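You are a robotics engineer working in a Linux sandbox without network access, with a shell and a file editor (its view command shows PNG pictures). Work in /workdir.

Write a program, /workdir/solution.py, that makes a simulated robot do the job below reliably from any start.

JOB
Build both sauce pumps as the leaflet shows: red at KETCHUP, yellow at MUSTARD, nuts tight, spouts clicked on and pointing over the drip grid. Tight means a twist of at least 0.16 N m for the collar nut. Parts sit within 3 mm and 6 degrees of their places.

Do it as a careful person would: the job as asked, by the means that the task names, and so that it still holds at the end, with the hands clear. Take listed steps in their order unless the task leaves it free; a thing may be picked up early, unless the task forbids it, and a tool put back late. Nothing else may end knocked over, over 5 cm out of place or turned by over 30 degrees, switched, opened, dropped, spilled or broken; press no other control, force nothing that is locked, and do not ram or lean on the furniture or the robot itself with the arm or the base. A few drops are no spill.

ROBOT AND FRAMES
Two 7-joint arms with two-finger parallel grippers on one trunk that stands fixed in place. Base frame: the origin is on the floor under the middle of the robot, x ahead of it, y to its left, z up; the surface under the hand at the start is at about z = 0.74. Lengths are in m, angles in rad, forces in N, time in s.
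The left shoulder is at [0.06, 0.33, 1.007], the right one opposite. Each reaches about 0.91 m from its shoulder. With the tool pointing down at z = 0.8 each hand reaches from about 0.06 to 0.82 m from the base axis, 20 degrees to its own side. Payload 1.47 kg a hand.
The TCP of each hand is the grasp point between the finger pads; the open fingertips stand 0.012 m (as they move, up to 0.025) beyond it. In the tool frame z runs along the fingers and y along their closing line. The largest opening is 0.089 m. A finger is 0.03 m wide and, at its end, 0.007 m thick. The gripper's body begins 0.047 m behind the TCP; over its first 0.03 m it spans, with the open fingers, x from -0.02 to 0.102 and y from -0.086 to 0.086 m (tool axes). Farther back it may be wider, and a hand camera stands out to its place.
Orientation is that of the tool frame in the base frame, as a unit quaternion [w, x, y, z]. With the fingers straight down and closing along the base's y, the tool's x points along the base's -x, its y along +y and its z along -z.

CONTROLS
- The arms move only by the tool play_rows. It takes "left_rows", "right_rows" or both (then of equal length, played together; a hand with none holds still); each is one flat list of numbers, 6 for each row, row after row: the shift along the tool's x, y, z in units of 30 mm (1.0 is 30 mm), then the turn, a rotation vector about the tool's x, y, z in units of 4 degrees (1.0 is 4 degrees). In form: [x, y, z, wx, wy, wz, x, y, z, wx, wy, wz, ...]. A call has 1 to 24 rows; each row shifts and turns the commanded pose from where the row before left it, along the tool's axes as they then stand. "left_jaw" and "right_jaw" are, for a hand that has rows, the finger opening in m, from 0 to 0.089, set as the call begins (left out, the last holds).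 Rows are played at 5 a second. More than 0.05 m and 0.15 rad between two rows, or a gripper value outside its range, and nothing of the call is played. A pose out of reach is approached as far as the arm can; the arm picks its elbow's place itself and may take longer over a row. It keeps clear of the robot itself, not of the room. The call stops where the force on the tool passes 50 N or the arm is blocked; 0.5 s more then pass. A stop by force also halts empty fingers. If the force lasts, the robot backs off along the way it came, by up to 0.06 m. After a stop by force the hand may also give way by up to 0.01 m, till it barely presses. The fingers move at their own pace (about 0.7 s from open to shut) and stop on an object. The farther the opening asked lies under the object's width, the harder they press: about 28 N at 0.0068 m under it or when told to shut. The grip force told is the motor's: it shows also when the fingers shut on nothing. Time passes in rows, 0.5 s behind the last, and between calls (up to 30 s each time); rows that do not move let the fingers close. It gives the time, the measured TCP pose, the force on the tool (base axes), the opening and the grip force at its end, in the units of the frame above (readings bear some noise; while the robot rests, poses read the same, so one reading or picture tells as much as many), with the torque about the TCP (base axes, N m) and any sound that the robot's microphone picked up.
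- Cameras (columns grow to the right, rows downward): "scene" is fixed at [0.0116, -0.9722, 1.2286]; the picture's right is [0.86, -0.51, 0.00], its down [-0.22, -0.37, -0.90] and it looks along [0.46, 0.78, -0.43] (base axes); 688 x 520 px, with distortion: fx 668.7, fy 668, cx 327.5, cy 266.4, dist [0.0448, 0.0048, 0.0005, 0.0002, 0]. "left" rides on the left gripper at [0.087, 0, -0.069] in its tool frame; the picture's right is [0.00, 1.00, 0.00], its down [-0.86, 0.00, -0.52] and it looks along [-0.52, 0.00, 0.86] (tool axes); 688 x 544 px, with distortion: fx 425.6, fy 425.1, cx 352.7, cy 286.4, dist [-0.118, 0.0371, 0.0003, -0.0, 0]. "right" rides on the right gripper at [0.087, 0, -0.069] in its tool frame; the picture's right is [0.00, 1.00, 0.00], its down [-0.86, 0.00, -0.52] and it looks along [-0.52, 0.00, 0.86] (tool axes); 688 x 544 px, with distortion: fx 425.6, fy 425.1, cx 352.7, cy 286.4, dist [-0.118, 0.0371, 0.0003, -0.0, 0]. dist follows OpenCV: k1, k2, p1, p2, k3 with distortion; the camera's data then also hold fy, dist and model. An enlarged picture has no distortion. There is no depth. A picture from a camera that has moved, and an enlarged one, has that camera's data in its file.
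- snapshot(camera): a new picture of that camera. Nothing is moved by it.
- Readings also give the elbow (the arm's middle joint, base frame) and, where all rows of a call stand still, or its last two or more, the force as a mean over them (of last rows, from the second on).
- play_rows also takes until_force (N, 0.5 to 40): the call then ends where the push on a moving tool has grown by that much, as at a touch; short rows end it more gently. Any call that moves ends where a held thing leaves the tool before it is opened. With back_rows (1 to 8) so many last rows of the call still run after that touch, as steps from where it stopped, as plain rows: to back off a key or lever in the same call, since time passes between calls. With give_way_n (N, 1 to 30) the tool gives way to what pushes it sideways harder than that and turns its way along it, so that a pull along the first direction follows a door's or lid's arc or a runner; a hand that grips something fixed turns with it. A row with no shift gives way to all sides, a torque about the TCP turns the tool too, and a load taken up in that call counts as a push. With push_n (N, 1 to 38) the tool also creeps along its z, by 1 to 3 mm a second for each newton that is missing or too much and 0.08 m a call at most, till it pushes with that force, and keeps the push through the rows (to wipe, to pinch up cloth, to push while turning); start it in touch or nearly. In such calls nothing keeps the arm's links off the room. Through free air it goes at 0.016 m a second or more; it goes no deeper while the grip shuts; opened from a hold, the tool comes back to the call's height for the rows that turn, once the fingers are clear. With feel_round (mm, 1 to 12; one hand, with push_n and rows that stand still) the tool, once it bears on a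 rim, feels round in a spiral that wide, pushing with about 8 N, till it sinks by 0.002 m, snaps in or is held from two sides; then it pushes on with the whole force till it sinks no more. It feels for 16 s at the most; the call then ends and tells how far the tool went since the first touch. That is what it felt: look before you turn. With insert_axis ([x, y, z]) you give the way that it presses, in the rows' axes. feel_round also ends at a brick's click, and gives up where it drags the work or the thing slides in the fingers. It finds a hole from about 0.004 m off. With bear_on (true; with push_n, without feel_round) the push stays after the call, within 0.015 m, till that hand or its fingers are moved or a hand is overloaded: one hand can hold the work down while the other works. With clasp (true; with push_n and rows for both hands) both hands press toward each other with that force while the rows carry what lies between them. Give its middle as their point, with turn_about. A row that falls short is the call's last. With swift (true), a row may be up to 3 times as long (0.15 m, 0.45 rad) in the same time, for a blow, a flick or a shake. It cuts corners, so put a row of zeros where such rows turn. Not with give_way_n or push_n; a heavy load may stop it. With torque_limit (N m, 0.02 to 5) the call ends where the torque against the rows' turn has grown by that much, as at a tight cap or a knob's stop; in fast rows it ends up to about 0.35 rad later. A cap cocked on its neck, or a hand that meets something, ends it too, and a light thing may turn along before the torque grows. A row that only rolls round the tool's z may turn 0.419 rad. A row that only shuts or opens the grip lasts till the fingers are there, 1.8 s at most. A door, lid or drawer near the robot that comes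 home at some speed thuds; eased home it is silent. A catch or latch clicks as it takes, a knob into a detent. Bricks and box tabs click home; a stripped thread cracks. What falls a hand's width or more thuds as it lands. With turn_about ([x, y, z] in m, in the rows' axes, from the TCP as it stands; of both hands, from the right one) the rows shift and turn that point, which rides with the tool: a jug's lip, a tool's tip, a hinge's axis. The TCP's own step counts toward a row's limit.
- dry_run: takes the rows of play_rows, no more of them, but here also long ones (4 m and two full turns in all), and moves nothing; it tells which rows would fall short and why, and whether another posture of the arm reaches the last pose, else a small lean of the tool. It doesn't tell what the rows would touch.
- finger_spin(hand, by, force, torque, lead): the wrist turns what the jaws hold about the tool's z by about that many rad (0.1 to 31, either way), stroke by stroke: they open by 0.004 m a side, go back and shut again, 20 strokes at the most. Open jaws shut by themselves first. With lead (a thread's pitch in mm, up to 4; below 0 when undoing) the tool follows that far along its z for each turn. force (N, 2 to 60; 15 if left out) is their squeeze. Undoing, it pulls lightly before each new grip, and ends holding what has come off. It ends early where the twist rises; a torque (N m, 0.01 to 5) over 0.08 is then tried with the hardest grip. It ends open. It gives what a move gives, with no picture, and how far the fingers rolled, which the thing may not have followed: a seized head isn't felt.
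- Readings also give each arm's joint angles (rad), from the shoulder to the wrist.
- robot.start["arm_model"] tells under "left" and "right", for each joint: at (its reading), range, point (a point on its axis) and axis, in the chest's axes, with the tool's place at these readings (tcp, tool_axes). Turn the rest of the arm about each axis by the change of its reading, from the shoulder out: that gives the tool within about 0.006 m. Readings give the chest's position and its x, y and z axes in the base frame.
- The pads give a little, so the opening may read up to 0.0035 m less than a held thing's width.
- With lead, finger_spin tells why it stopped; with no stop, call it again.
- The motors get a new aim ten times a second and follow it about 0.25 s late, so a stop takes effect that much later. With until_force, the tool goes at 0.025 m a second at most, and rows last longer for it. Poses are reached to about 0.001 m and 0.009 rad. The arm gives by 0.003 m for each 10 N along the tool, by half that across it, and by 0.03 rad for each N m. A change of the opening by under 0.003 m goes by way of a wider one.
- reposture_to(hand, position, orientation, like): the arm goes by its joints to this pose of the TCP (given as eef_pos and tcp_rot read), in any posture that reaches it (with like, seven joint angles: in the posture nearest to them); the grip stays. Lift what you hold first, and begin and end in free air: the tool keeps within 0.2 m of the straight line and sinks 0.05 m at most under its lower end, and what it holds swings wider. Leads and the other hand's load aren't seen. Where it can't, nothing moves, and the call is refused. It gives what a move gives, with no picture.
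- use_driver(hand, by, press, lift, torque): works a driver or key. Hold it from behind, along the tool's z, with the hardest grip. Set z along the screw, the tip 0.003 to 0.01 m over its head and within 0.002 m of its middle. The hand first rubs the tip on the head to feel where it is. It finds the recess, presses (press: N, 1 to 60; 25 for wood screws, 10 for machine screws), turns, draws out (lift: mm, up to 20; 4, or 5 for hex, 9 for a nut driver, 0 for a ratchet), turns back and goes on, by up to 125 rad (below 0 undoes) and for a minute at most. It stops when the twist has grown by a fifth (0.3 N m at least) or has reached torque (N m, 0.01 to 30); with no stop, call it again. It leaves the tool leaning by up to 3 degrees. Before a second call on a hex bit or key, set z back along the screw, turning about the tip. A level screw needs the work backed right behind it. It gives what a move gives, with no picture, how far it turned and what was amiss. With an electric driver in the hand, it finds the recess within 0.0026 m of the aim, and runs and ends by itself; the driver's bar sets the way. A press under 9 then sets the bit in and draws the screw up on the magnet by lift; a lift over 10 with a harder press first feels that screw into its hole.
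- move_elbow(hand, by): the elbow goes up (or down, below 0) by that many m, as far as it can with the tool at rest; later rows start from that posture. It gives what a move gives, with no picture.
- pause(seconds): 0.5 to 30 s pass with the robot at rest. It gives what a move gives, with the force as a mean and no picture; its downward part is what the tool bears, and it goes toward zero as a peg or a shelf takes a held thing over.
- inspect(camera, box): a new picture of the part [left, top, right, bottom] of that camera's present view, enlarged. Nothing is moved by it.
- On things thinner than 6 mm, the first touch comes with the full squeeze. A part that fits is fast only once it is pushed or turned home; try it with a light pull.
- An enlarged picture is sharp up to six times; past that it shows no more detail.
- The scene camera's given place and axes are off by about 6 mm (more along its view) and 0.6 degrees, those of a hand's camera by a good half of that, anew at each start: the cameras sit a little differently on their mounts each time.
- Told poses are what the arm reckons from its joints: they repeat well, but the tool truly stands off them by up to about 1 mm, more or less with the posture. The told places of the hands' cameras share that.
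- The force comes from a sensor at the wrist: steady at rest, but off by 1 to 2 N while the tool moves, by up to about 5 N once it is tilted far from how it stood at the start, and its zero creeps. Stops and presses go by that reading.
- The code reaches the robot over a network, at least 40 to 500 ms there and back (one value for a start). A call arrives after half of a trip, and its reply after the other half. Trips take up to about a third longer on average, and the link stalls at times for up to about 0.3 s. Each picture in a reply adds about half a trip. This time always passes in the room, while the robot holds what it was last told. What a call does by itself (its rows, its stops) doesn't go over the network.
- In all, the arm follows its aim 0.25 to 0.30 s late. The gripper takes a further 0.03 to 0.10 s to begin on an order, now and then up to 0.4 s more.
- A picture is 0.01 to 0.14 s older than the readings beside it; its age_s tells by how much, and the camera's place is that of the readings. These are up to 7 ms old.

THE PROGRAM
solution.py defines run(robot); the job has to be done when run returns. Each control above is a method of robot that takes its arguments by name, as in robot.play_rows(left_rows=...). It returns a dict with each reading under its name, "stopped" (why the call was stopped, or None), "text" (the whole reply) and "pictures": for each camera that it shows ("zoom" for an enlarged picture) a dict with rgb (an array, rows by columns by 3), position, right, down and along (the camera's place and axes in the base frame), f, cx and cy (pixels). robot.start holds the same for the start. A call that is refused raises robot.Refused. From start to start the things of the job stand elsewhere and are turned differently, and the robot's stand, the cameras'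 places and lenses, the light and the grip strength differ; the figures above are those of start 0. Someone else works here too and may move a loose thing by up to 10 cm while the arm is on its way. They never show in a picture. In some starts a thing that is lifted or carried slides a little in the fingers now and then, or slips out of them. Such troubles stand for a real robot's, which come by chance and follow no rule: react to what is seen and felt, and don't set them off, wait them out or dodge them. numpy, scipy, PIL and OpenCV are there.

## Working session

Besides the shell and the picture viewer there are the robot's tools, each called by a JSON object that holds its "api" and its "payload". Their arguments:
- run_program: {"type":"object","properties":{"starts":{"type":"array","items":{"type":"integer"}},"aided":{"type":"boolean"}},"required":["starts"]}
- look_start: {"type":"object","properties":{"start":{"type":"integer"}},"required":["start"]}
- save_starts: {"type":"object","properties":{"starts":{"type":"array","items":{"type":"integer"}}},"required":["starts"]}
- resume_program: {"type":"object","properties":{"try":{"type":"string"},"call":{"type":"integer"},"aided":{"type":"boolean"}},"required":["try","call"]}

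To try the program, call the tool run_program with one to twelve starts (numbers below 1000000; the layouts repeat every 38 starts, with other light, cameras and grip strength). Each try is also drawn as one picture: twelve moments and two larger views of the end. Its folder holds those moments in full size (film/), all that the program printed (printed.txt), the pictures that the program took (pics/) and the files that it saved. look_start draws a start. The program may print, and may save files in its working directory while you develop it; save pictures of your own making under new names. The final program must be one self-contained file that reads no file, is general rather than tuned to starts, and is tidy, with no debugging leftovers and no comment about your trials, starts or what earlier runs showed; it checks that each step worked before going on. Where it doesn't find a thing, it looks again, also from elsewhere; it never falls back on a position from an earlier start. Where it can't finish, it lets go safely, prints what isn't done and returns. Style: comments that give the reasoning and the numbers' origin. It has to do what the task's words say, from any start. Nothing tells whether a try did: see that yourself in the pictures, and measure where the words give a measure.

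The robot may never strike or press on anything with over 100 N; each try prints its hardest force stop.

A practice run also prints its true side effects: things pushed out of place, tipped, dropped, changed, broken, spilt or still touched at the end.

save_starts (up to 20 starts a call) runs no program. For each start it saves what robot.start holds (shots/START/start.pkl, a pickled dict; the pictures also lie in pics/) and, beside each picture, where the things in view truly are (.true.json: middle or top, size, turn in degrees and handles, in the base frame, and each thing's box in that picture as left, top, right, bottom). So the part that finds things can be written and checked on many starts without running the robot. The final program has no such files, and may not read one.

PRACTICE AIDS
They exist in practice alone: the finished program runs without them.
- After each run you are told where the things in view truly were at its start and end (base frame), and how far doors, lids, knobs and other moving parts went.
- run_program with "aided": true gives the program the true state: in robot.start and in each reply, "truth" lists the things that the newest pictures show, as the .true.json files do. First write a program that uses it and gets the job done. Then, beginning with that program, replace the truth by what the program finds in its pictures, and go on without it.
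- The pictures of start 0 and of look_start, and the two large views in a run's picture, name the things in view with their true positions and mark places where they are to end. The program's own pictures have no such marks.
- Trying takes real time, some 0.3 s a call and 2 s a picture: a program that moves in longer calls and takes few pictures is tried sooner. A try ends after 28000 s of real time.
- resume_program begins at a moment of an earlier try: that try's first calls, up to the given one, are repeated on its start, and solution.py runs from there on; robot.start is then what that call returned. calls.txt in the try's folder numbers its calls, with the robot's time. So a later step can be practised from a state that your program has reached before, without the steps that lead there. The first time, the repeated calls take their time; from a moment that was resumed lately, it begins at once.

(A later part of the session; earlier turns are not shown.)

```bash
cd /workdir && wc -l src/*.py && ls runs | tail -20 && cat src/a_base.py src/b_shapes.py
```

```text
   146 src/a_base.py
   179 src/b_shapes.py
   196 src/c_vision.py
   121 src/d_plan.py
   244 src/e1_bench.py
   198 src/e2_fallen.py
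   223 src/f_hand.py
   242 src/g_planner.py
   306 src/h_work.py
   491 src/i_job.py
  2346 total
035_start1
035_start2
035_start3
035_start5
035_start6
036_start10
036_start12
036_start14
036_start15
036_start3
036_start5
036_start8
037_start20
037_start21
037_start22
037_start23
037_start24
037_start25
037_start26
037_start27
"""Builds the two sauce pumps in the leaflet's order.

The hand cameras survey the table and are calibrated on a jar.  Every part is then
measured from close by, gripped where the hand has room, measured again in the fingers
and lowered onto its measured seat under a force guard.  A last look checks the seat.
Lengths are in metres, save in the tables of shapes and grips, which are in millimetres.
"""
from collections import Counter, namedtuple
from copy import copy
from itertools import chain, islice, product

import cv2
import numpy as np
from scipy.fft import fft2, ifft2
from scipy.ndimage import gaussian_filter1d
from scipy.optimize import least_squares
from scipy.spatial.transform import Rotation
import pickle, time, traceback  #DBG
LOG = open('log.txt', 'w')  #DBG
np.set_printoptions(precision=4, suppress=True, linewidth=220)  #DBG
def log(*a): print(*a, file=LOG, flush=True)  #DBG
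CALLS, TRUTH, SHOTS, T0 = [0], [], [], time.time()  #DBG
def trace(H, control, arguments, r):  #DBG
    CALLS[0] += 1  #DBG
    if 'truth' in r: TRUTH[:] = r['truth']  #DBG
    more = [l[:110] for l in r['text'].split('\n') if l and not l.startswith(('left_', 'right_', 'chest', 't:')) and 'joints allow' not in l and 'picture' not in l]  #DBG
    opts = {k: (len(v) // 6 if k.endswith('rows') else np.round(v, 4).tolist()) for k, v in arguments.items() if k not in ('hand', 'position', 'orientation', 'like', 'camera', 'box', 'seconds', 'insert_axis')}  #DBG
    if control not in ('pause', 'snapshot', 'inspect') or more: log(f"    c{CALLS[0]} {r['t']:.1f} {H.side[0]} {control[:4]}", ' '.join(f"{k.split('_')[-1]}={v}" for k, v in opts.items()), H.pose, f'w{H.width*1e3:.1f} f', H.force.round(1), f'mz{H.moment[2]:.2f} q3={H.joints[2]:.1f} q7={H.joints[6]:.1f}', *more)  #DBG
def keep(H, view, picture):  #DBG
    view.number = CALLS[0]; SHOTS.append(dict(call=CALLS[0], side=H.side, mount=H.mount.copy(), tool=(H.pose.p, H.pose.R, H.width), truth=list(TRUTH)))  #DBG
    pickle.dump(SHOTS, open('shots.pkl', 'wb'))  #DBG
def note(**k):  #DBG
    SHOTS[-1].update({a: (b.p, b.R) if isinstance(b, Pose) else b for a, b in k.items()}); pickle.dump(SHOTS, open('shots.pkl', 'wb'))  #DBG
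def versus(thing, pose=None):  #DBG
    pose = pose or thing.pose; c = pose @ ((thing.shape.corners.min(0) + thing.shape.corners.max(0)) / 2)  #DBG
    T = [t for t in TRUTH if {'lid': 'pump lid', 'ring': 'portion'}.get(thing.kind, thing.kind) in t['name']]  #DBG
    if not T: return ''  #DBG
    t = min(T, key=lambda t: np.linalg.norm(t['centre'] - c))  #DBG
    return f"TRUTH {((t['centre'] - c) * 1e3).round(1)} y{t['yaw']:.0f} t{t.get('tilt', 0):.0f}"  #DBG

LENIENT = False  #DBG
def truth_off(thing, pose):  #DBG
    c = pose @ ((thing.shape.corners.min(0) + thing.shape.corners.max(0)) / 2)  #DBG
    T = [t['centre'] - c for t in TRUTH if {'lid': 'pump lid', 'ring': 'portion'}.get(thing.kind, thing.kind) in t['name']]  #DBG
    return min(T, key=np.linalg.norm) if T else None  #DBG
MM = 0.001
UP = np.array([0.0, 0.0, 1.0])
TABLE = 0.740               # the table's top, from the task
TRAY_FLOOR = TABLE + 0.004  # the trays are 4 mm thick


class Setback(Exception):
    """A step did not work; the hand is free to try it again."""


class Refusal(Setback):
    """The robot would not make a move."""


class Slip(Setback):
    """A part left the fingers."""


class Impasse(Setback):
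    """A part is lost or out of reach; only a new look at the table can help."""


# ---------------------------------------------------------------- geometry

def turn(vector):
    return cv2.Rodrigues(np.asarray(vector, float))[0]


def rotvec(R):
    return Rotation.from_matrix(R).as_rotvec()


def wrap(angle):
    return (angle + np.pi) % (2 * np.pi) - np.pi


def unit(v):
    return v / (np.linalg.norm(v, axis=-1, keepdims=True) + 1e-12)


def level(angle):
    """The horizontal unit vector (or vectors) of a compass angle."""
    return np.stack([np.cos(angle), np.sin(angle), np.zeros_like(angle)], -1)


def compass(v):
    return np.arctan2(v[1], v[0])


def apart(a, b):
    """Distance as seen from above."""
    return np.linalg.norm((a - b)[..., :2], axis=-1)


def lattice(xs, ys, zs):
    return np.stack(np.meshgrid(xs, ys, zs, indexing='ij'), -1).reshape(-1, 3)


def spread(half, step):
    """Evenly spaced numbers from -half to half, 0 among them."""
    n = int(np.ceil(half / step))
    return np.arange(-n, n + 1) * step


def aim(heading, tilt=0.0):
    """Tool axes with the camera's side toward heading and the fingers leaning that way by
    tilt.  The closing line stays level, so the pads stay upright at any tilt."""
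    c, s = np.cos(tilt), np.sin(tilt)
    return turn(heading * UP) @ np.array([[c, 0, s], [0, -1, 0], [s, 0, -c]])


class Pose:
    """Position p and axes R of a frame.  pose @ x maps a pose or points out of that frame."""

    def __init__(self, p=(0, 0, 0), R=np.eye(3)):
        self.p, self.R = np.array(p, float), R

    def __matmul__(self, other):
        if isinstance(other, Pose):
            return Pose(self @ other.p, self.R @ other.R)
        return np.asarray(other) @ self.R.T + self.p

    def inverse(self):
        return Pose(-self.R.T @ self.p, self.R.T)

    def shifted(self, by):
        return Pose(self.p + by, self.R)

    def at_height(self, z):
        return Pose([self.p[0], self.p[1], z], self.R)

    def turned(self, vector, about):
        R = turn(vector)
        return Pose(about + R @ (self.p - about), R @ self.R)

    @property
    def yaw(self):
        return compass(self.R[:, 0])

    def __repr__(self): return f'[{self.p[0]*1e3:.1f} {self.p[1]*1e3:.1f} {self.p[2]*1e3:.1f} y{np.degrees(self.yaw):.1f} t{np.degrees(np.arccos(min(1,abs(self.R[2,2])))):.1f}]'  #DBG


# ---------------------------------------------------------------- shapes

class Solid:
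    """A block, or a drum about its own z, given by its middle's pose and its half sizes."""

    def __init__(self, pose, half, is_round):
        self.pose, self.half, self.is_round = pose, np.array(half, float), is_round

    def corners(self, margin=0.0):
        a, b, c = self.half + margin
        if not self.is_round:
            return self.pose @ lattice([-a, a], [-b, b], [-c, c])
        rim = a * level(np.arange(16) * np.pi / 8)
        return self.pose @ np.r_[rim - c * UP, rim + c * UP]

    def cloud(self):
        """Points on its surface, about 12 mm apart."""
        points = lattice(*[np.linspace(-h, h, int(h / 0.006) + 2) for h in self.half])
        points = points[(np.abs(points) >= self.half - 1e-9).any(1)]
        if self.is_round:
            points[:, :2] *= self.half[0] / np.maximum(np.hypot(points[:, :1], points[:, 1:2]), self.half[0])
        return self.pose @ points

    def contains(self, points, depth):
        local = np.abs(self.pose.inverse() @ points)
        within = apart(local, 0) < self.half[0] - depth if self.is_round else True
        return within & (local < self.half - depth).all(-1)

    def hides(self, points, eye):
        """Whether the lines of sight cross the solid, shrunk so that it spares its own edges."""
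        P = self.pose.inverse() @ points
        d = self.pose.inverse() @ eye - P + 1e-12
        half = self.half - 0.0005
        ends = np.sort([(-half - P) / d, (half - P) / d], axis=0)
        first, last = np.maximum(ends[0].max(1), 0), ends[1].min(1)
        if self.is_round:
            dd, pd, pp = ((u[:, :2] * v[:, :2]).sum(1) for u, v in ((d, d), (P, d), (P, P)))
            root = np.sqrt(np.maximum(pd * pd - dd * (pp - half[0] ** 2), 0))
            first, last = np.maximum(first, (-pd - root) / dd), np.minimum(last, (-pd + root) / dd)
        return first < last

    def flanks(self, eye):
        """The two lines along which a drum's side meets its background."""
        r, _, c = self.half
        local = self.pose.inverse() @ eye
        opening = np.arccos(r / max(np.hypot(local[0], local[1]), r))
        feet = r * level(compass(local) + np.array([-opening, opening]))
        return np.concatenate([line(self.pose @ (f - c * UP) / MM, self.pose @ (f + c * UP) / MM) for f in feet])


def drum(radius, low, high, x=0.0, y=0.0):
    middle = np.array([x, y, (low + high) / 2])
    return Solid(Pose(middle * MM), np.array([radius, radius, (high - low) / 2]) * MM, True)


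def block(xs, ys, zs):
    spans = np.array([xs, ys, zs]) * MM
    return Solid(Pose(spans.mean(1)), np.ptp(spans, axis=1) / 2, False)


def pipe(radius, start, end, height):
    """A drum that lies along x."""
    middle = np.array([(start + end) / 2, 0, height]) * MM
    return Solid(Pose(middle, turn([0, np.pi / 2, 0])), np.array([radius, radius, (end - start) / 2]) * MM, True)


# An edge is an array of rows [point, direction], about 1.2 mm apart on small parts.

def line(a, b):
    a, b = np.array(a) * MM, np.array(b) * MM
    n = int(np.clip(np.linalg.norm(b - a) / 0.0015, 3, 50))
    return np.c_[a + np.outer((np.arange(n) + 0.5) / n, b - a), np.tile(unit(b - a), (n, 1))]


def circle(radius, height, x=0.0, y=0.0):
    n = int(np.clip(2 * np.pi * radius / 1.2, 32, 120))
    out = level(np.arange(n) * 2 * np.pi / n)
    return np.c_[(radius * out + [x, y, height]) * MM, np.cross(UP, out)]


def frame(xs, ys, height, corner=0.0):
    """A level rectangle, less its rounded corners."""
    (x0, x1), (y0, y1) = xs, ys
    return np.concatenate([line((x0 + corner, y, height), (x1 - corner, y, height)) for y in ys]
                          + [line((x, y0 + corner, height), (x, y1 - corner, height)) for x in xs])


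class Shape:
    """A thing in its own frame: origin under the middle of its foot, z up when it stands.
    flanks are the drums whose sides show as edges; colour is what the points of skin show."""

    def __init__(self, solids, edges, flanks=(), colour=None, skin=()):
        self.solids, self.edges, self.flanks = solids, edges, flanks
        self.colour, self.skin = colour, skin
        self.corners = np.concatenate([s.corners() for s in solids])
        self.cloud = np.concatenate([s.cloud() for s in solids])
        self.middle = (self.corners.min(0) + self.corners.max(0)) / 2
        self.reach = np.linalg.norm(self.corners - self.middle, axis=1).max()
        self.height = self.corners[:, 2].max()
        self.radius = solids[0].half[0] if solids[0].is_round else solids[0].half[:2].min()

    def contains(self, points, depth=0.001):
        return np.any([solid.contains(points, depth) for solid in self.solids], axis=0)

    def visible(self, rows, eye):
        return rows[~np.any([s.hides(rows[:, :3], eye) for s in self.solids], axis=0)]

    def outline(self, pose, eye):
        """The edges that show from the eye, in the base frame."""
        eye = pose.inverse() @ eye
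        rows = self.visible(np.concatenate(self.edges + [s.flanks(eye) for s in self.flanks]), eye)
        return np.c_[pose @ rows[:, :3], rows[:, 3:] @ pose.R.T]


class MirrorBall(Shape):
    def outline(self, pose, eye):
        """Its rim is faint, as it mirrors the table; the mirrored horizon is its strong edge."""
        middle = pose @ (self.radius * UP)
        sight = unit(eye - middle)
        round_about = level(np.arange(40) * np.pi / 20)
        rim = unit(round_about - np.outer(round_about @ sight, sight))
        horizon = unit(round_about + sight)
        return np.concatenate([np.c_[middle + self.radius * n, unit(np.roll(n, -1, 0) - np.roll(n, 1, 0))]
                               for n in (rim, horizon)])


# Sizes were measured in enlarged pictures and by the gripper's opening.
WELL_X, WELL_Y, RECESS_Y = 60, 30, -59.5  # in the stand, whose front is toward its -y
SLAT_PITCH = 14


def tray(side):
    """A tray with its row of holders, which runs either way (side 1 or -1), or bare (0)."""
    holders = [(19.5, 16, 85), (15.5, 16, 28), (7.3, 16, -30), (7.6, 11, -85)] if side else []
    rims = ([block((-118, 118), (k * 166.5, k * 170), (0, 14.5)) for k in (-1, 1)]
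            + [block((k * 126.5, k * 130), (-158, 158), (0, 14.5)) for k in (-1, 1)]
            + [Solid(Pose(np.array([i * 122.7, j * 162.7, 7.25]) * MM, turn(i * j * np.pi / 4 * UP)),
                     np.array([2.2, 8.5, 7.25]) * MM, False) for i in (-1, 1) for j in (-1, 1)])  # the rounded corners
    return Shape(rims + [drum(r, 4, h, side * x, 10) for r, h, x in holders],
                 [frame((-129.7, 129.7), (-169.2, 169.2), 14, 18)] + [circle(r, h, side * x, 10)[::3] for r, h, x in holders],
                 colour='teal', skin=[frame((-120, 120), (-160, 160), 4)])


SHAPES = {
    'tray': tray(0),
    'stand': Shape([block((-122, 122), (-30, 92), (0, 65.6)), block((-122, 122), (-92, -30), (0, 8)),
                    block((-90, 90), (-92, -89), (8, 14.5))]
                   + [block((k * 87, k * 90), (-92, -30), (8, 14.5)) for k in (-1, 1)],
                   [circle(47.5, 65.6, -WELL_X, WELL_Y), circle(47.5, 65.6, WELL_X, WELL_Y),
                    frame((-122, 122), (-30, 92), 65.6), frame((-122, 122), (-92, 92), 8),
                    frame((-87, 87), (-89, 0), 14.5), frame((-90, 90), (-92, 0), 14.5)]),
    'grid': Shape([block((-85, 85), (-27.3, 27.3), (0, 16))],
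                  [frame((-84.6, 84.6), (-26.9, 26.9), height, 7) for height in (1.2, 17.5)]
                  + [frame((-82.5, 82.5), (-25.3, 25.3), 17.5, 4)]
                  + [line((x + side, -18, 15.7), (x + side, 18, 15.7))[::2]
                     for x in np.arange(-5, 6) * SLAT_PITCH for side in (-1.6, 1.6)],
                  colour='dark', skin=[frame((-77, 77), (-15, 15), 16)]),
    'jar': Shape([drum(46.4, 0, 100)], [circle(46.45, 100), circle(43.85, 100)], [drum(46.5, 5, 98)],
                 'sauce', [circle(45.1, 100), circle(46.4, 70)]),
    'lid': Shape([drum(47.5, 7, 10), drum(22.8, 10, 22), drum(42, 0, 7)],
                 [circle(47.4, 10), circle(22.3, 22), circle(16.8, 22)], colour='pale', skin=[circle(36, 10)]),
    'cylinder': Shape([drum(21, 93, 97.7), drum(15.4, 1, 93), drum(16, 98, 110.4)],
                      [circle(15, 112), circle(13.5, 112), circle(12.5, 110.5), circle(16, 110), circle(21, 97.3),
                       circle(15.4, 1.5)], [drum(15.5, 2, 93)],
                      'pale', [circle(18.5, 98), circle(15, 50)]),
    'ball': MirrorBall([drum(8, 0, 16)], [], colour='mirror', skin=[circle(3, 16)]),
    'spring': Shape([drum(11.3, 0, 54)], [circle(11.3, 54), circle(9.7, 54), circle(11.3, 1)], [drum(11.2, 2, 53)]),
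    'plunger': Shape([drum(12, 0, 14), drum(6, 14, 100)],
                     [circle(4.8, 100), circle(6, 98.6), circle(6, 88), circle(12, 14)], [drum(6, 16, 98)],
                     'sauce', [circle(2.5, 100), circle(6, 94), circle(9.5, 14)]),
    'nut': Shape([drum(22, 0, 19)], [circle(21.5, 19), circle(7.3, 19), circle(21.9, 0.3)], colour='dark',
                 skin=[circle(14, 19), circle(22, 10)]),
    'ring': Shape([drum(11, 0, 14)], [circle(10.7, 14), circle(6.6, 14), circle(10.9, 0.3)], [drum(10.9, 1, 13)],
                  'blue', [circle(8.8, 14), circle(11, 7)]),
    'spout': Shape([drum(16.9, 0, 29.8), pipe(4.65, 15, 84, 20.25)], [circle(15, 30), circle(17, 28), circle(17, 0.3)],
                   [drum(17, 1, 27), pipe(4.65, 18, 78, 20.25)], 'sauce', [circle(9, 30), circle(17, 13)]),
}
```

```bash
cd /workdir && cat src/c_vision.py
```

```text
# ---------------------------------------------------------------- pictures

CAMERA = np.array([0.087, 0.0, -0.069])  # the hand camera's place in the tool frame
CAMERA_TILT = 0.545                      # the tool's tilt at which that camera looks straight down


def fingertip(width):
    """How far the fingertips stand beyond the TCP: they swing on 55 mm links, from 12 mm
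    when open to 25 mm when shut."""
    return np.sqrt(0.055 ** 2 - (width / 2 - 0.0089) ** 2) - 0.0296


def finger_solids(width):
    """Both fingers in the tool frame; each thickens in steps from its 7 mm tip."""
    tip, half = fingertip(width) / MM, width / 2 / MM
    steps = ((0, 7, -12, 0), (0, 14, -42, -10), (0, 24, -60, -38), (5, 42, -75, -52))
    return [block((-15, 15), (side * (half + inner), side * (half + outer)), (tip + back, tip + front))
            for side in (-1, 1) for inner, outer, back, front in steps]


class View:
    """A picture with its camera.  mount corrects the camera's told pose, in its own axes."""

    def __init__(self, picture, mount):
        self.rgb = picture['rgb']
        # The table and the steel are grey, so their tint is the camera's colour cast.
        coarse = self.rgb[::8, ::8].reshape(-1, 3).astype(np.float32)
        grey = coarse[is_colour('pale', coarse) & (coarse.max(1) < 250)]
        self.balance = np.median(grey.mean(1, keepdims=True) / grey, axis=0) if len(grey) > 200 else 1.0
        self.told = Pose(picture['position'], np.c_[picture['right'], picture['down'], picture['along']])
        self.focal = np.array([picture['f'], picture.get('fy', picture['f'])])
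        self.centre = np.array([picture['cx'], picture['cy']])
        self.distortion = picture.get('dist', np.zeros(5))
        self.clear = np.full(self.rgb.shape[:2], 255, np.uint8)
        self.earlier = None  # a view from the same place, taken at the start
        self.remount(mount)

    def remount(self, mount):
        self.camera = self.told @ Pose(mount[:3], turn(mount[3:]))
        self.eye = self.camera.p

    def coarsened(self, size, point):
        """The same view with pixels of at least that size at a point."""
        view, scale = copy(self), self.pixel(point) / max(size, self.pixel(point))
        view.rgb, view.clear = (cv2.resize(a, None, fx=scale, fy=scale, interpolation=cv2.INTER_AREA) for a in (self.rgb, self.clear))
        view.focal, view.centre = self.focal * scale, (self.centre + 0.5) * scale - 0.5
        return view

    def cover(self, solids, pose, margin=0.002):
        """Leave out the pixels behind these solids."""
        for solid in solids:
            pixels = self.project(pose @ solid.corners(margin)).round().astype(np.int32)
            cv2.fillConvexPoly(self.clear, cv2.convexHull(pixels), 0)

    def project(self, points):
        local = (points - self.eye) @ self.camera.R
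        depth = np.maximum(local[..., 2], 0.002)
        x, y = local[..., 0] / depth, local[..., 1] / depth
        r2 = np.minimum(x * x + y * y, 2.0)  # the lens model folds back far outside the picture
        k1, k2, p1, p2, _ = self.distortion
        gain = 1 + k1 * r2 + k2 * r2 * r2
        return np.stack([x * gain + 2 * p1 * x * y + p2 * (r2 + 2 * x * x),
                         y * gain + p1 * (r2 + 2 * y * y) + 2 * p2 * x * y], -1) * self.focal + self.centre

    def rays(self, pixels):
        lens = np.array([[self.focal[0], 0, self.centre[0]], [0, self.focal[1], self.centre[1]], [0, 0, 1]])
        xy = cv2.undistortPoints(np.array(pixels, float)[:, None], lens, np.array(self.distortion, float))[:, 0]
        return unit(np.c_[xy, np.ones(len(xy))]) @ self.camera.R.T

    def sample(self, pixels):
        """Colours at a 2-d array of pixels, and whether they are in clear view."""
        if pixels.size == 0:
            return np.zeros(pixels.shape[:2] + (3,)), np.zeros(pixels.shape[:2], bool)
        pixels = pixels.astype(np.float32)
        return (cv2.remap(self.rgb, pixels, None, cv2.INTER_LINEAR).astype(np.float32),
                cv2.remap(self.clear, pixels, None, cv2.INTER_LINEAR) > 250)

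    def colours(self, points):
        rgb, clear = self.sample(self.project(points)[None])
        return rgb[clear] * self.balance

    def pixel(self, point):
        """A pixel's size at that point."""
        return np.linalg.norm(point - self.eye) / self.focal[0]

    def across(self, edges):
        """Pixels of the edges' points, and the unit vectors across the edges there."""
        pixels = self.project(edges[:, :3])
        along = unit(self.project(edges[:, :3] + 1e-4 * edges[:, 3:]) - pixels)
        return pixels, np.c_[-along[:, 1], along[:, 0]]


def is_colour(name, rgb):
    """Classes wide enough for the cameras' colour casts and exposures."""
    if rgb.size == 0:
        return np.zeros(rgb.shape[:-1], bool)
    hsv = cv2.cvtColor(rgb.reshape(1, -1, 3).astype(np.float32), cv2.COLOR_RGB2HSV)
    hue, strength, value = np.moveaxis(hsv.reshape(rgb.shape), -1, 0)
    red = ((hue < 12) | (hue > 340)) & (strength > 0.42)
    yellow = (hue > 35) & (hue < 65) & (strength > 0.45)
    teal = (hue > 145) & (hue < 205) & (strength > 0.18)
    return {'red': red, 'yellow': yellow, 'sauce': red | yellow, 'teal': teal,
            'blue': (hue > 205) & (hue < 245) & (strength > 0.4),
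            'dark': (value < 125) & ((strength < 0.3) | (value < 45)),
            'pale': (value > 100) & (strength < 0.25) & ~teal,
            'steel': (value > 45) & (strength < 0.3),  # a face that stands steep mirrors the tray, but paler
            'mirror': (value > 60) & (strength < 0.45) & ~teal}[name]


def edge_field(rgb, clear):
    """Edge directions as doubled angles (two channels).  Every clear edge counts about 1,
    however strong; the grain, under 5 grey levels a pixel, counts little."""
    rgb = cv2.GaussianBlur(rgb, (0, 0), 0.7)
    down, right = cv2.Sobel(rgb, -1, 0, 1, scale=0.125), cv2.Sobel(rgb, -1, 1, 0, scale=0.125)
    dd, rr, dr = (cv2.transform(a * b, np.ones((1, 3))) for a, b in ((down, down), (right, right), (down, right)))
    weight = cv2.erode(clear.astype(np.uint8), np.ones((5, 5), np.uint8)) / (dd + rr + 25)
    return np.stack([(dd - rr) * weight, 2 * dr * weight], -1)


def doubled(down, right):
    return np.stack([down * down - right * right, 2 * down * right], -1)


def scan(views, shape, poses, shifts, step):
    """Of all these poses, each with all these shifts, the one whose outline fits best."""
    scores = np.zeros((len(poses), len(shifts)))
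    for view in views:
        view = view.coarsened(0.7 * step, poses[0].p)  # edges as broad as the step
        field = edge_field(view.rgb.astype(np.float32), view.clear > 250)
        for score, pose in zip(scores, poses):
            edges = shape.outline(pose, view.eye)
            edges = edges[::len(edges) // 200 + 1]
            normal = view.across(edges)[1]
            pixels = view.project(shifts[:, None] + edges[:, :3])
            seen = cv2.remap(field, pixels.astype(np.float32), None, cv2.INTER_LINEAR)
            score += (seen * doubled(normal[:, 1], normal[:, 0])).sum(2).mean(1)
    i, j = np.unravel_index(scores.argmax(), scores.shape)
    return poses[i].shifted(shifts[j])


def find_edges(view, edges, span):
    """Search span pixels to both sides of each edge point for the picture's own edge.
    Gives its pixels, the normals, where one was found, and where the view is clear."""
    pixels, normal = view.across(edges)
    steps = np.arange(-span - 2.5, span + 2.6, 0.5)
    along = np.c_[normal[:, 1], -normal[:, 0]]
    strips = [view.sample((pixels + side * along)[:, None] + steps[:, None] * normal[:, None]) for side in (-1, 0, 1)]
    clear = np.all([s[1] for s in strips], axis=(0, 2))
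    slope = 2 * np.linalg.norm(gaussian_filter1d(np.mean([s[0] for s in strips], 0), 1.4, axis=1, order=1), axis=2)
    inner, at = slope[:, 1:-1], steps[1:-1]
    peak = (inner > slope[:, :-2]) & (inner >= slope[:, 2:]) & (np.abs(at) <= span) & (inner > 3.0)
    best = 1 + (peak * np.sqrt(inner) * np.exp(-(at / span) ** 2)).argmax(1)
    a, b, c = (slope[np.arange(len(slope)), best + k] for k in (-1, 0, 1))
    offset = np.clip(steps[best] + 0.25 * (a - c) / np.minimum(a - 2 * b + c, -1e-6), -span, span)
    return pixels + offset[:, None] * normal, normal, clear & peak.any(1), clear


def fit(views, shape, pose, leeway, pivot=None):
    """Refine a pose until its outline lies on the pictures' edges.  leeway says how far it
    may well be off: three shifts and three turns, in the frame pivot.  Gives the pose and,
    for each view, the share of the outline that was found within a pixel or 0.3 mm."""
    pivot = pivot or Pose(pose.p)
    local, x, firmness = pivot.inverse() @ pose, np.zeros(6), 1 / (np.array(leeway) + 1e-7) ** 2
    for span in (4, 3, 2, 2, 2):
        normal_matrix, pull, shares = np.diag(firmness), -firmness * x, []
        for view in views:
            edges = shape.outline(pose, view.eye)
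            found, normal, hit, clear = find_edges(view, edges, span)
            points = edges[:, :3]
            pixels = view.project(points)
            miss = ((found - pixels) * normal).sum(1)
            motions = list(pivot.R.T) + [np.cross(axis, points - pivot.p) for axis in pivot.R.T]
            J = np.stack([((view.project(points + 1e-5 * m) - pixels) * normal).sum(1) for m in motions], 1) / 1e-5
            weight = hit / (1 + (miss / (0.3 * span)) ** 2)
            normal_matrix, pull = normal_matrix + J.T @ (J * weight[:, None]), pull + J.T @ (weight * miss)
            close = np.abs(miss) < max(1, 0.0003 / view.pixel(points.mean(0)))
            shares.append((hit & close).sum() / max(clear.sum(), 0.5 * len(clear)))
        x = x + np.linalg.solve(normal_matrix, pull)
        pose = pivot @ Pose(x[:3], turn(x[3:])) @ local
    return pose, np.array(shares)



class Likeness:
    """The edges of a held part just where one picture showed them.  pose fits the shape to
    that picture; known is where the part was, and the frame in which they are kept."""

    def __init__(self, view, shape, pose, known):
        edges = shape.outline(pose, view.eye)
        found, _, hit, _ = find_edges(view, edges, 3)
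        points = view.eye + view.rays(found) * np.linalg.norm(edges[:, :3] - view.eye, axis=1, keepdims=True)
        self.rows = np.c_[known.inverse() @ points, edges[:, 3:] @ known.R][hit]

    def outline(self, pose, eye):
        return np.c_[pose @ self.rows[:, :3], self.rows[:, 3:] @ pose.R.T]
```

```bash
cd /workdir && cat src/d_plan.py src/e1_bench.py
```

```text
class Plan:
    """Many pictures laid onto level planes and merged: only what lies in a plane comes out
    sharp there.  Rows run along x and columns along y, from the corner low to high.  A plan
    of the news leaves out the edges that the earlier pictures show too."""

    def __init__(self, views, low, high, step, news=False):
        self.views, self.low, self.step, self.news = views, np.array(low[:2]), step, news
        self.size = [cv2.getOptimalDFTSize(int(n)) for n in (np.array(high[:2]) - self.low) / step]
        self.spectra = {}

    def point(self, cell, z=TABLE):
        return np.r_[self.low + np.array(cell) * self.step, z]

    def cell(self, points):
        return ((points[..., :2] - self.low) / self.step).round().astype(int)

    @staticmethod
    def laid_out(view, points):
        """A view's edge field on a lattice four times as fine as these points, and its weight:
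        the steeper the view, the more.  Interpolating the projection is as exact, and faster."""
        steep = np.exp(-(apart(points, view.eye) / 0.22) ** 2)
        fine = cv2.resize(np.dstack([view.project(points), steep]).astype(np.float32), None, fx=4, fy=4)
        rgb, clear = view.sample(fine[..., :2])
        return edge_field(rgb, clear).view(np.complex64)[..., 0], fine[..., 2] * clear

    def merged(self, z, directed=True):
        """The views' mean edge field in a plane, or its mean strength."""
        total, weights = np.zeros(self.size, np.complex64), np.full(self.size, 0.02, np.float32)
        for view in self.views:
            first = np.maximum(self.cell(view.eye - 0.33), 0)
            count = (np.minimum(self.cell(view.eye + 0.33), self.size) - first) // 4
            if count.min() < 2:
                continue
            xs, ys = (self.low[k] + (first[k] + 1.5 + 4 * np.arange(count[k])) * self.step for k in (0, 1))
            points = lattice(xs, ys, [z]).reshape(*count, 3)
            field, weight = self.laid_out(view, points)
            if self.news and view.earlier:
                known = (field * self.laid_out(view.earlier, points)[0].conj()).real / (np.abs(field) ** 2 + 1e-4)
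                field *= np.clip(1 - 1.5 * known, 0, 1)
            window = np.s_[first[0]:first[0] + 4 * count[0], first[1]:first[1] + 4 * count[1]]
            total[window] += (field if directed else np.abs(field)) * weight
            weights[window] += weight
        return total / weights

    def spectrum(self, layer):
        """The Fourier transform of the merged edges in one of the planes, 4 mm apart."""
        if layer not in self.spectra:
            self.spectra[layer] = fft2(self.merged(TABLE + 0.002 + 0.004 * layer))
        return self.spectra[layer]

    def score(self, shape, pose, lifts=(0.0,)):
        """For each lift and every cell, how well the shape's outline from above fits there."""
        edges = shape.outline(pose, pose.p + 0.45 * UP)
        edges = edges[np.abs(edges[:, 5]) < 0.7]
        cells = (edges[:, :2] / self.step).round().astype(int)
        normals = doubled(edges[:, 4], -edges[:, 3]) @ [1, 1j]
        layers, totals = ((edges[:, 2] + lifts[0] - TABLE - 0.002) / 0.004).round(), [0] * len(lifts)
        for layer in np.unique(layers):
            template = np.zeros(self.size, np.complex64)
            np.add.at(template, tuple(cells[layers == layer].T), normals[layers == layer])
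            template = fft2(template).conj()
            for i, lift in enumerate(lifts):
                totals[i] = totals[i] + self.spectrum(layer + round((lift - lifts[0]) / 0.004)) * template
        scores = ifft2(np.array(totals)).real / len(edges)
        for score, lift in zip(scores, lifts) if isinstance(shape, MirrorBall) else ():  # it also shows as a mottled spot
            unrest = self.merged(pose.p[2] + lift + shape.radius, directed=False).real.copy()
            score += np.subtract(*(cv2.GaussianBlur(unrest, (0, 0), width / self.step) for width in (0.0035, 0.012)))
        return scores

    def peaks(self, score, count):
        """The cells of the highest local maxima."""
        cells = np.argwhere((score >= cv2.dilate(score, np.ones((15, 15), np.uint8))) & (score > 0.05))
        return cells[np.argsort(-score[tuple(cells.T)])[:count]]


def sight_jars(views):
    """Where single pictures show a jar of each colour best; good to about 8 mm."""
    shape, best = SHAPES['jar'], {}
    for view in views:
        plan = Plan([view], view.eye - 0.25, view.eye + 0.25, 0.0024)
        score, = plan.score(shape, Pose([0, 0, TABLE + 0.002]))
        for cell in plan.peaks(score, 3):
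            pose = Pose(plan.point(cell, TABLE + 0.002))
            colour, merit = colour_of([view], shape, pose, 0.4), score[tuple(cell)] - apart(pose.p, view.eye)
            if colour and merit > best.get(colour, (0.1,))[0]:
                best[colour] = merit, pose
    log('jars', best)  #DBG
    return [pose for _, pose in best.values()]


def calibrate(near, far, jar):
    """The camera's true seat on the hand, from views of one jar.  The near views differ by
    a roll of the wrist alone; in the far ones the arm's own error of up to 1 mm is allowed for.
    Gives the mount and the share of the jar's outline that it explains in the near views."""
    shape, sightings = SHAPES['jar'], []
    for view in near + far:
        shifts = lattice(spread(0.014, 0.002), spread(0.014, 0.002), spread(0.012, 0.004))
        pose = scan([view], shape, [jar], shifts, 0.002)
        pose = scan([view], shape, [pose], lattice(*[spread(0.002, 0.0005)] * 2, spread(0.004, 0.001)), 0.0005)
        pose, share = fit([view], shape, pose, [0.01, 0.01, 0.005, 0, 0, 0])
        edges = shape.outline(pose, view.eye)
        found, normal, hit, _ = find_edges(view, edges, 1.5)
        if share[0] > 0.5:
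            sightings.append((view, edges[hit, :3] - pose.p + jar.p, found[hit], normal[hit]))
    if sum(s[0] in near for s in sightings) < len(near):
        return np.zeros(6), 0.0
    slack = np.repeat([0.00015 if s[0] in near else 0.0006 for s in sightings], 3)

    def misses(x):
        mount, foot, shifts = x[:6] * MM, np.r_[x[6:8], 0] * MM, x[8:] * MM
        out = []
        for (view, points, found, normal), shift in zip(sightings, shifts.reshape(-1, 3)):
            view.remount(mount)
            out.append(((view.project(points + foot + shift) - found) * normal).sum(1))
        return np.concatenate(out + [mount / 0.006, shifts / slack])  # 6 mm and 6 mrad, as told

    best = least_squares(misses, np.zeros(8 + len(slack)))
    count = sum(len(s[1]) for s in sightings if s[0] in near)
    return best.x[:6] * MM, np.mean(np.abs(best.fun[:count]) < 1) * (np.abs(best.x[8:8 + 3 * len(near)]).max() < 1)


# ---------------------------------------------------------------- what stands where

WANTED = {'stand': 1, 'grid': 1, 'jar': 2, 'lid': 2, 'spout': 2, 'nut': 2, 'plunger': 2, 'ring': 2,
          'cylinder': 2, 'spring': 2, 'ball': 2}  # the plainest things first
LARGE = ('tray', 'stand', 'grid', 'jar')
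# The turn after which a thing looks the same again; all others are round.
PERIOD = {'tray': np.pi, 'stand': 2 * np.pi, 'grid': np.pi, 'spout': 2 * np.pi}
CLEAR = 0.66  # the share of an outline that look-alikes stay under
ON_FLOOR = [0.01, 0.01, 0, 0, 0, 0.1]  # the leeway of a thing that rests on a level surface


class Thing:
    def __init__(self, kind, pose, colour=None, shape=None):
        self.kind, self.pose, self.colour = kind, pose, colour
        self.shape = shape or SHAPES[kind]
        self.pump = None  # the pump that it has been built into

    def __str__(self):
        return f'{self.colour} {self.kind}' if self.colour else self.kind

    @property
    def middle(self):
        return self.pose @ self.shape.middle

    @property
    def fallen(self):
        return self.pose.R[2, 2] < np.cos(0.1 if self.kind == 'spring' else 0.06)

    def columns(self, pose=None):
        """Its solids as upright columns with rounded outlines, rows of
        [x, y, yaw, half length, half width, rounding, top]."""
        pose, rows = pose or self.pose, []
        for solid in self.shape.solids:
            corners, own = pose @ solid.corners(), pose @ solid.pose
            if solid.is_round and abs(own.R[2, 2]) > 0.99:
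                rows.append([*own.p[:2], 0, 0, 0, solid.half[0], corners[:, 2].max()])
            else:
                middle, size, angle = cv2.minAreaRect(corners[:, :2].astype(np.float32))
                rows.append([*middle, np.radians(angle), size[0] / 2, size[1] / 2, 0, corners[:, 2].max()])
        return np.array(rows)


def sideways(points, columns):
    """Distances from above between each point and each column; below 0 inside."""
    dx, dy = points[..., 0, None] - columns[:, 0], points[..., 1, None] - columns[:, 1]
    c, s = np.cos(columns[:, 2]), np.sin(columns[:, 2])
    a, b = np.abs(c * dx + s * dy) - columns[:, 3], np.abs(c * dy - s * dx) - columns[:, 4]
    return np.hypot(np.maximum(a, 0), np.maximum(b, 0)) + np.minimum(np.maximum(a, b), 0) - columns[:, 5]


def gap(points, columns):
    """How near the points come to the columns, up to 30 mm."""
    middle = points.mean(0)
    columns = columns[(columns[:, 6] > points[:, 2].min() - 0.03)
                      & (sideways(middle, columns) < apart(points, middle).max() + 0.03)]
    points = points[points[:, 2] < columns[:, 6].max(initial=0) + 0.03]
    distances = np.hypot(np.maximum(sideways(points, columns), 0), np.maximum(points[:, 2:] - columns[:, 6], 0))
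    return distances.min(initial=0.03)


def colour_of(views, shape, pose, share=0.5):
    """Which of the shape's colours its skin shows there; None if it shows none of them."""
    if shape.colour is None:
        return 'any'
    skin, best = np.concatenate(shape.skin), (share, None)
    for name in ('red', 'yellow') if shape.colour == 'sauce' else (shape.colour,):
        seen = [v.colours(pose @ shape.visible(skin, pose.inverse() @ v.eye)[:, :3]) for v in views]
        shares = sorted(is_colour(name, rgb).mean() for rgb in seen if len(rgb) > 5)
        if shares and np.mean(shares[-2:]) > best[0]:
            best = np.mean(shares[-2:]), name
    return best[1]


def right_slat(views, pose):
    """The grid's edges fit nearly as well a slat or two off; in the right pose its skin is darkest."""
    skin = SHAPES['grid'].skin[0][:, :3]
    options = [pose.shifted(k * SLAT_PITCH * MM * pose.R[:, 0]) for k in (0, -1, 1, -2, 2)]
    return min(options, key=lambda p: np.concatenate([view.colours(p @ skin) for view in views]).mean())


def adjust(views, kind, shape, pose, half):
    """Fit an upright thing that may stand up to half off that pose."""
    yaws = spread(0.04, 0.02) if kind in PERIOD else [0.0]
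    shifts = lattice(spread(half, 0.001), spread(half, 0.001), [0])
    pose = scan(views[:3], shape, [pose.turned(yaw * UP, pose.p) for yaw in yaws], shifts, 0.001)
    return fit(views, shape, right_slat(views, pose) if kind == 'grid' else pose, ON_FLOOR)


def is_on_table(views, shape, pose):
    """Whether table or tray shows round about, not the room's floor or the robot's base."""
    reach = apart(pose @ shape.corners, pose.p).max() + 0.008
    around = np.r_[pose.p[:2], TABLE] + reach * level(np.arange(24) * np.pi / 12)
    rgb = np.concatenate([v.colours(around) for v in views[:2]])
    return (is_colour('pale', rgb) | is_colour('teal', rgb)).sum() > 0.4 * len(rgb)


def find_leaflet(views):
    """The leaflet as a staircase of blocks under the slanted plane that its print lies in."""
    sift, points = cv2.SIFT_create(1200), [np.zeros((0, 3))]
    marks = [(v, *sift.detectAndCompute(cv2.cvtColor(v.rgb, cv2.COLOR_RGB2GRAY), v.clear)) for v in views]
    for i, (a, keys_a, looks_a) in enumerate(marks):
        for b, keys_b, looks_b in marks[:i]:
            if not 0.1 < apart(a.eye, b.eye) < 0.32 or min(len(keys_a), len(keys_b)) < 2:
                continue
            pairs = [m for m, n in cv2.BFMatcher().knnMatch(looks_a, looks_b, k=2) if m.distance < 0.75 * n.distance]
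            if pairs:
                u, v = a.rays([keys_a[m.queryIdx].pt for m in pairs]), b.rays([keys_b[m.trainIdx].pt for m in pairs])
                normal = np.cross(u, v)
                depth = (np.cross(b.eye - a.eye, v) * normal).sum(1) / ((normal ** 2).sum(1) + 1e-12)
                meet = (np.abs(unit(normal) @ (b.eye - a.eye)) < 0.003) & (depth > 0.1) & (depth < 0.8)
                points.append((a.eye + depth[:, None] * u)[meet])
    points = np.concatenate(points)
    points = points[(points[:, 2] > TABLE + 0.02) & (np.abs(points[:, 1]) < 0.5)]
    chance, board = np.random.default_rng(0), points[:0]
    for a, b, c in chance.choice(points, (2000, 3)) if len(points) else ():
        normal = unit(np.cross(b - a, c - a))
        near = np.abs((points - a) @ normal) < 0.004
        if 0.25 < abs(normal[2]) < 0.85 and near.sum() > len(board):
            board = points[near]
    if len(board) < 25:
        return None
    normal = np.linalg.svd(board - board.mean(0), full_matrices=False)[2][2]
    normal *= np.sign(normal[2])
    slope = np.hypot(normal[0], normal[1]) / normal[2]
    pose = Pose(board.mean(0), turn(compass(-normal) * UP))
    pose = Pose(pose @ [(TABLE - pose.p[2]) / slope, 0, TABLE - pose.p[2]], pose.R)
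    local = pose.inverse() @ board / MM
    log('leaflet', len(points), len(board), pose, round(slope, 2), np.percentile(local, [0, 1, 99, 100], axis=0).round().T.tolist())  #DBG
    across = np.percentile(local[:, 1], [1, 99]) + [-25, 25]  # the print ends short of the board's sides
    tops = np.arange(20, 281, 20)                             # the board is about 270 mm high
    steps = [block(((top - 20) / slope - 5, 280 / slope + 40), across, (0, top)) for top in tops]
    return Thing('leaflet', pose, shape=Shape(steps, []))


class Bench:
    """All that is known to stand on the table."""

    def __init__(self, things=()):
        self.things = list(things)

    def all(self, *kinds):
        return [t for t in self.things if t.kind in kinds]

    def missing(self):
        return [kind for kind, count in WANTED.items() if len(self.all(kind)) < count]

    def columns(self, spare=()):
        return np.concatenate([np.zeros((0, 7))] + [t.columns() for t in self.things if t not in spare])

    def floor(self, point):
        on_tray = any((np.abs(t.pose.inverse() @ point)[:2] < [0.127, 0.167]).all() for t in self.all('tray'))
        return TRAY_FLOOR if on_tray else TABLE

    def as_seen(self, thing, focus):
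        """The thing's shape, cut down to its edges near a point and screened by its neighbours."""
        shape, inward = copy(thing.shape), thing.pose.inverse()
        shape.edges = [rows[apart(thing.pose @ rows[:, :3], focus) < 0.1] for rows in shape.edges]
        shape.solids = shape.solids + [Solid(inward @ t.pose @ s.pose, s.half, s.is_round)
                                       for t in self.things if t is not thing for s in t.shape.solids
                                       if apart(t.pose @ s.pose.p, focus) < 0.08 + s.half[:2].max()]
        return shape

    def is_taken(self, kind, pose):
        """Whether a known thing already fills the place."""
        if kind == 'tray':
            return any(apart(t.pose.p, pose.p) < 0.25 for t in self.all('tray'))
        middle = pose @ (SHAPES[kind].height / 2 * UP)
        return bool((sideways(middle, self.columns(spare=self.all('tray'))) < 0).any())

    def views_of(self, views, point, count=4):
        """The views that show a point most steeply, with no known thing in front of it."""
        columns, showing = self.columns(spare=self.all('tray')), []
        for view in sorted(views, key=lambda v: apart(v.eye, point)):
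            sight = point + np.linspace(0.02, 0.6, 40)[:, None] * (view.eye - point)
            if len(view.colours(point[None])) and not ((sideways(sight, columns) < 0) & (sight[:, 2:] < columns[:, 6])).any():
                showing.append(view)
            if len(showing) == count:
                break
        return showing

    def refit(self, views, thing):
        """A thing's pose in these views; None if they show that it no longer stands about there."""
        views = self.views_of(views, thing.pose @ (thing.shape.height * UP))
        if not views:
            return thing.pose
        pose, shares = adjust(views, thing.kind, thing.shape, thing.pose, 0.005)
        if shares.max() > 0.45 and colour_of(views, thing.shape, pose, 0.3):
            return pose
        log('  forgot', thing, thing.pose, shares.round(2), versus(thing))  #DBG

    def candidates(self, plan, kind):
        """The likeliest upright poses in the plan, with their scores."""
        shape, period = SHAPES[kind], PERIOD.get(kind, 0.0)
        best, yaws = np.zeros(plan.size, np.float32), np.zeros(plan.size)
        # From one yaw to the next, the thing's far ends move by about four cells.
        count = max(1, int(period * apart(shape.corners, 0).max() / (4 * plan.step)))
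        for yaw in np.arange(count) * period / count:
            score, = plan.score(shape, Pose([0, 0, TABLE + 0.002], turn(yaw * UP)))
            yaws[score > best] = yaw
            best = np.maximum(best, score)
        for cell in plan.peaks(best, 400):
            spot = plan.point(cell)
            yield Pose(spot, turn(yaws[tuple(cell)] * UP)).at_height(self.floor(spot)), best[tuple(cell)]

    def confirm(self, views, kind, pose):
        """Fit a candidate to the views.  Gives how well the two best of them agree, and the thing."""
        views = [] if self.is_taken(kind, pose) else self.views_of(views, pose @ (SHAPES[kind].height * UP))
        if len(views) < 2 or not colour_of(views, SHAPES[kind], pose, 0.25):
            return 0.0, None
        if SHAPES[kind].colour != 'sauce' and not is_on_table(views, SHAPES[kind], pose):
            return 0.0, None
        options = [(SHAPES[kind], pose)]
        if kind == 'tray':
            options = [(tray(side), pose.turned(a * UP, pose.p)) for side in (-1, 1) for a in (0, np.pi)]
        if kind == 'ball' and (sideways(pose.p, self.columns()) < -0.003).any():  # on its cup, 5 mm higher
            options = [(SHAPES[kind], pose.shifted(0.005 * UP))]
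        results = []
        for shape, start in options:
            fitted, shares = adjust(views, kind, shape, start, 0.003)
            colour = colour_of(views, shape, fitted)
            thing = Thing(kind, fitted, colour if shape.colour == 'sauce' else None, shape)
            results.append((np.sort(shares)[-2:].mean() * bool(colour), thing))
        return max(results, key=lambda r: r[0])

    def detect(self, plan, kind, count, least):
        """Add up to count things of a kind, the clearest first.  Gives those added."""
        found, added = [], []
        for pose, score in self.candidates(plan, kind):
            agreement, thing = self.confirm(plan.views, kind, pose)
            if thing:
                found.append((agreement, score, thing))
            clear = sum(f[0] > CLEAR for f in found)
            if len(found) >= (count + 2 if clear >= count else 25) or score < 0.2:
                break
        found.sort(key=lambda f: -f[0] - f[1])
        log('  ', kind, ' '.join(f'{a:.2f}/{s:.2f}' for a, s, t in found[:count + 2]))  #DBG
        for agreement, score, thing in found:
            twin = thing.colour and any(t.colour == thing.colour for t in self.all(kind))
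            if agreement > least and len(added) < count and not twin and not self.is_taken(kind, thing.pose):
                self.things.append(thing)
                added.append(thing)
        return added
```

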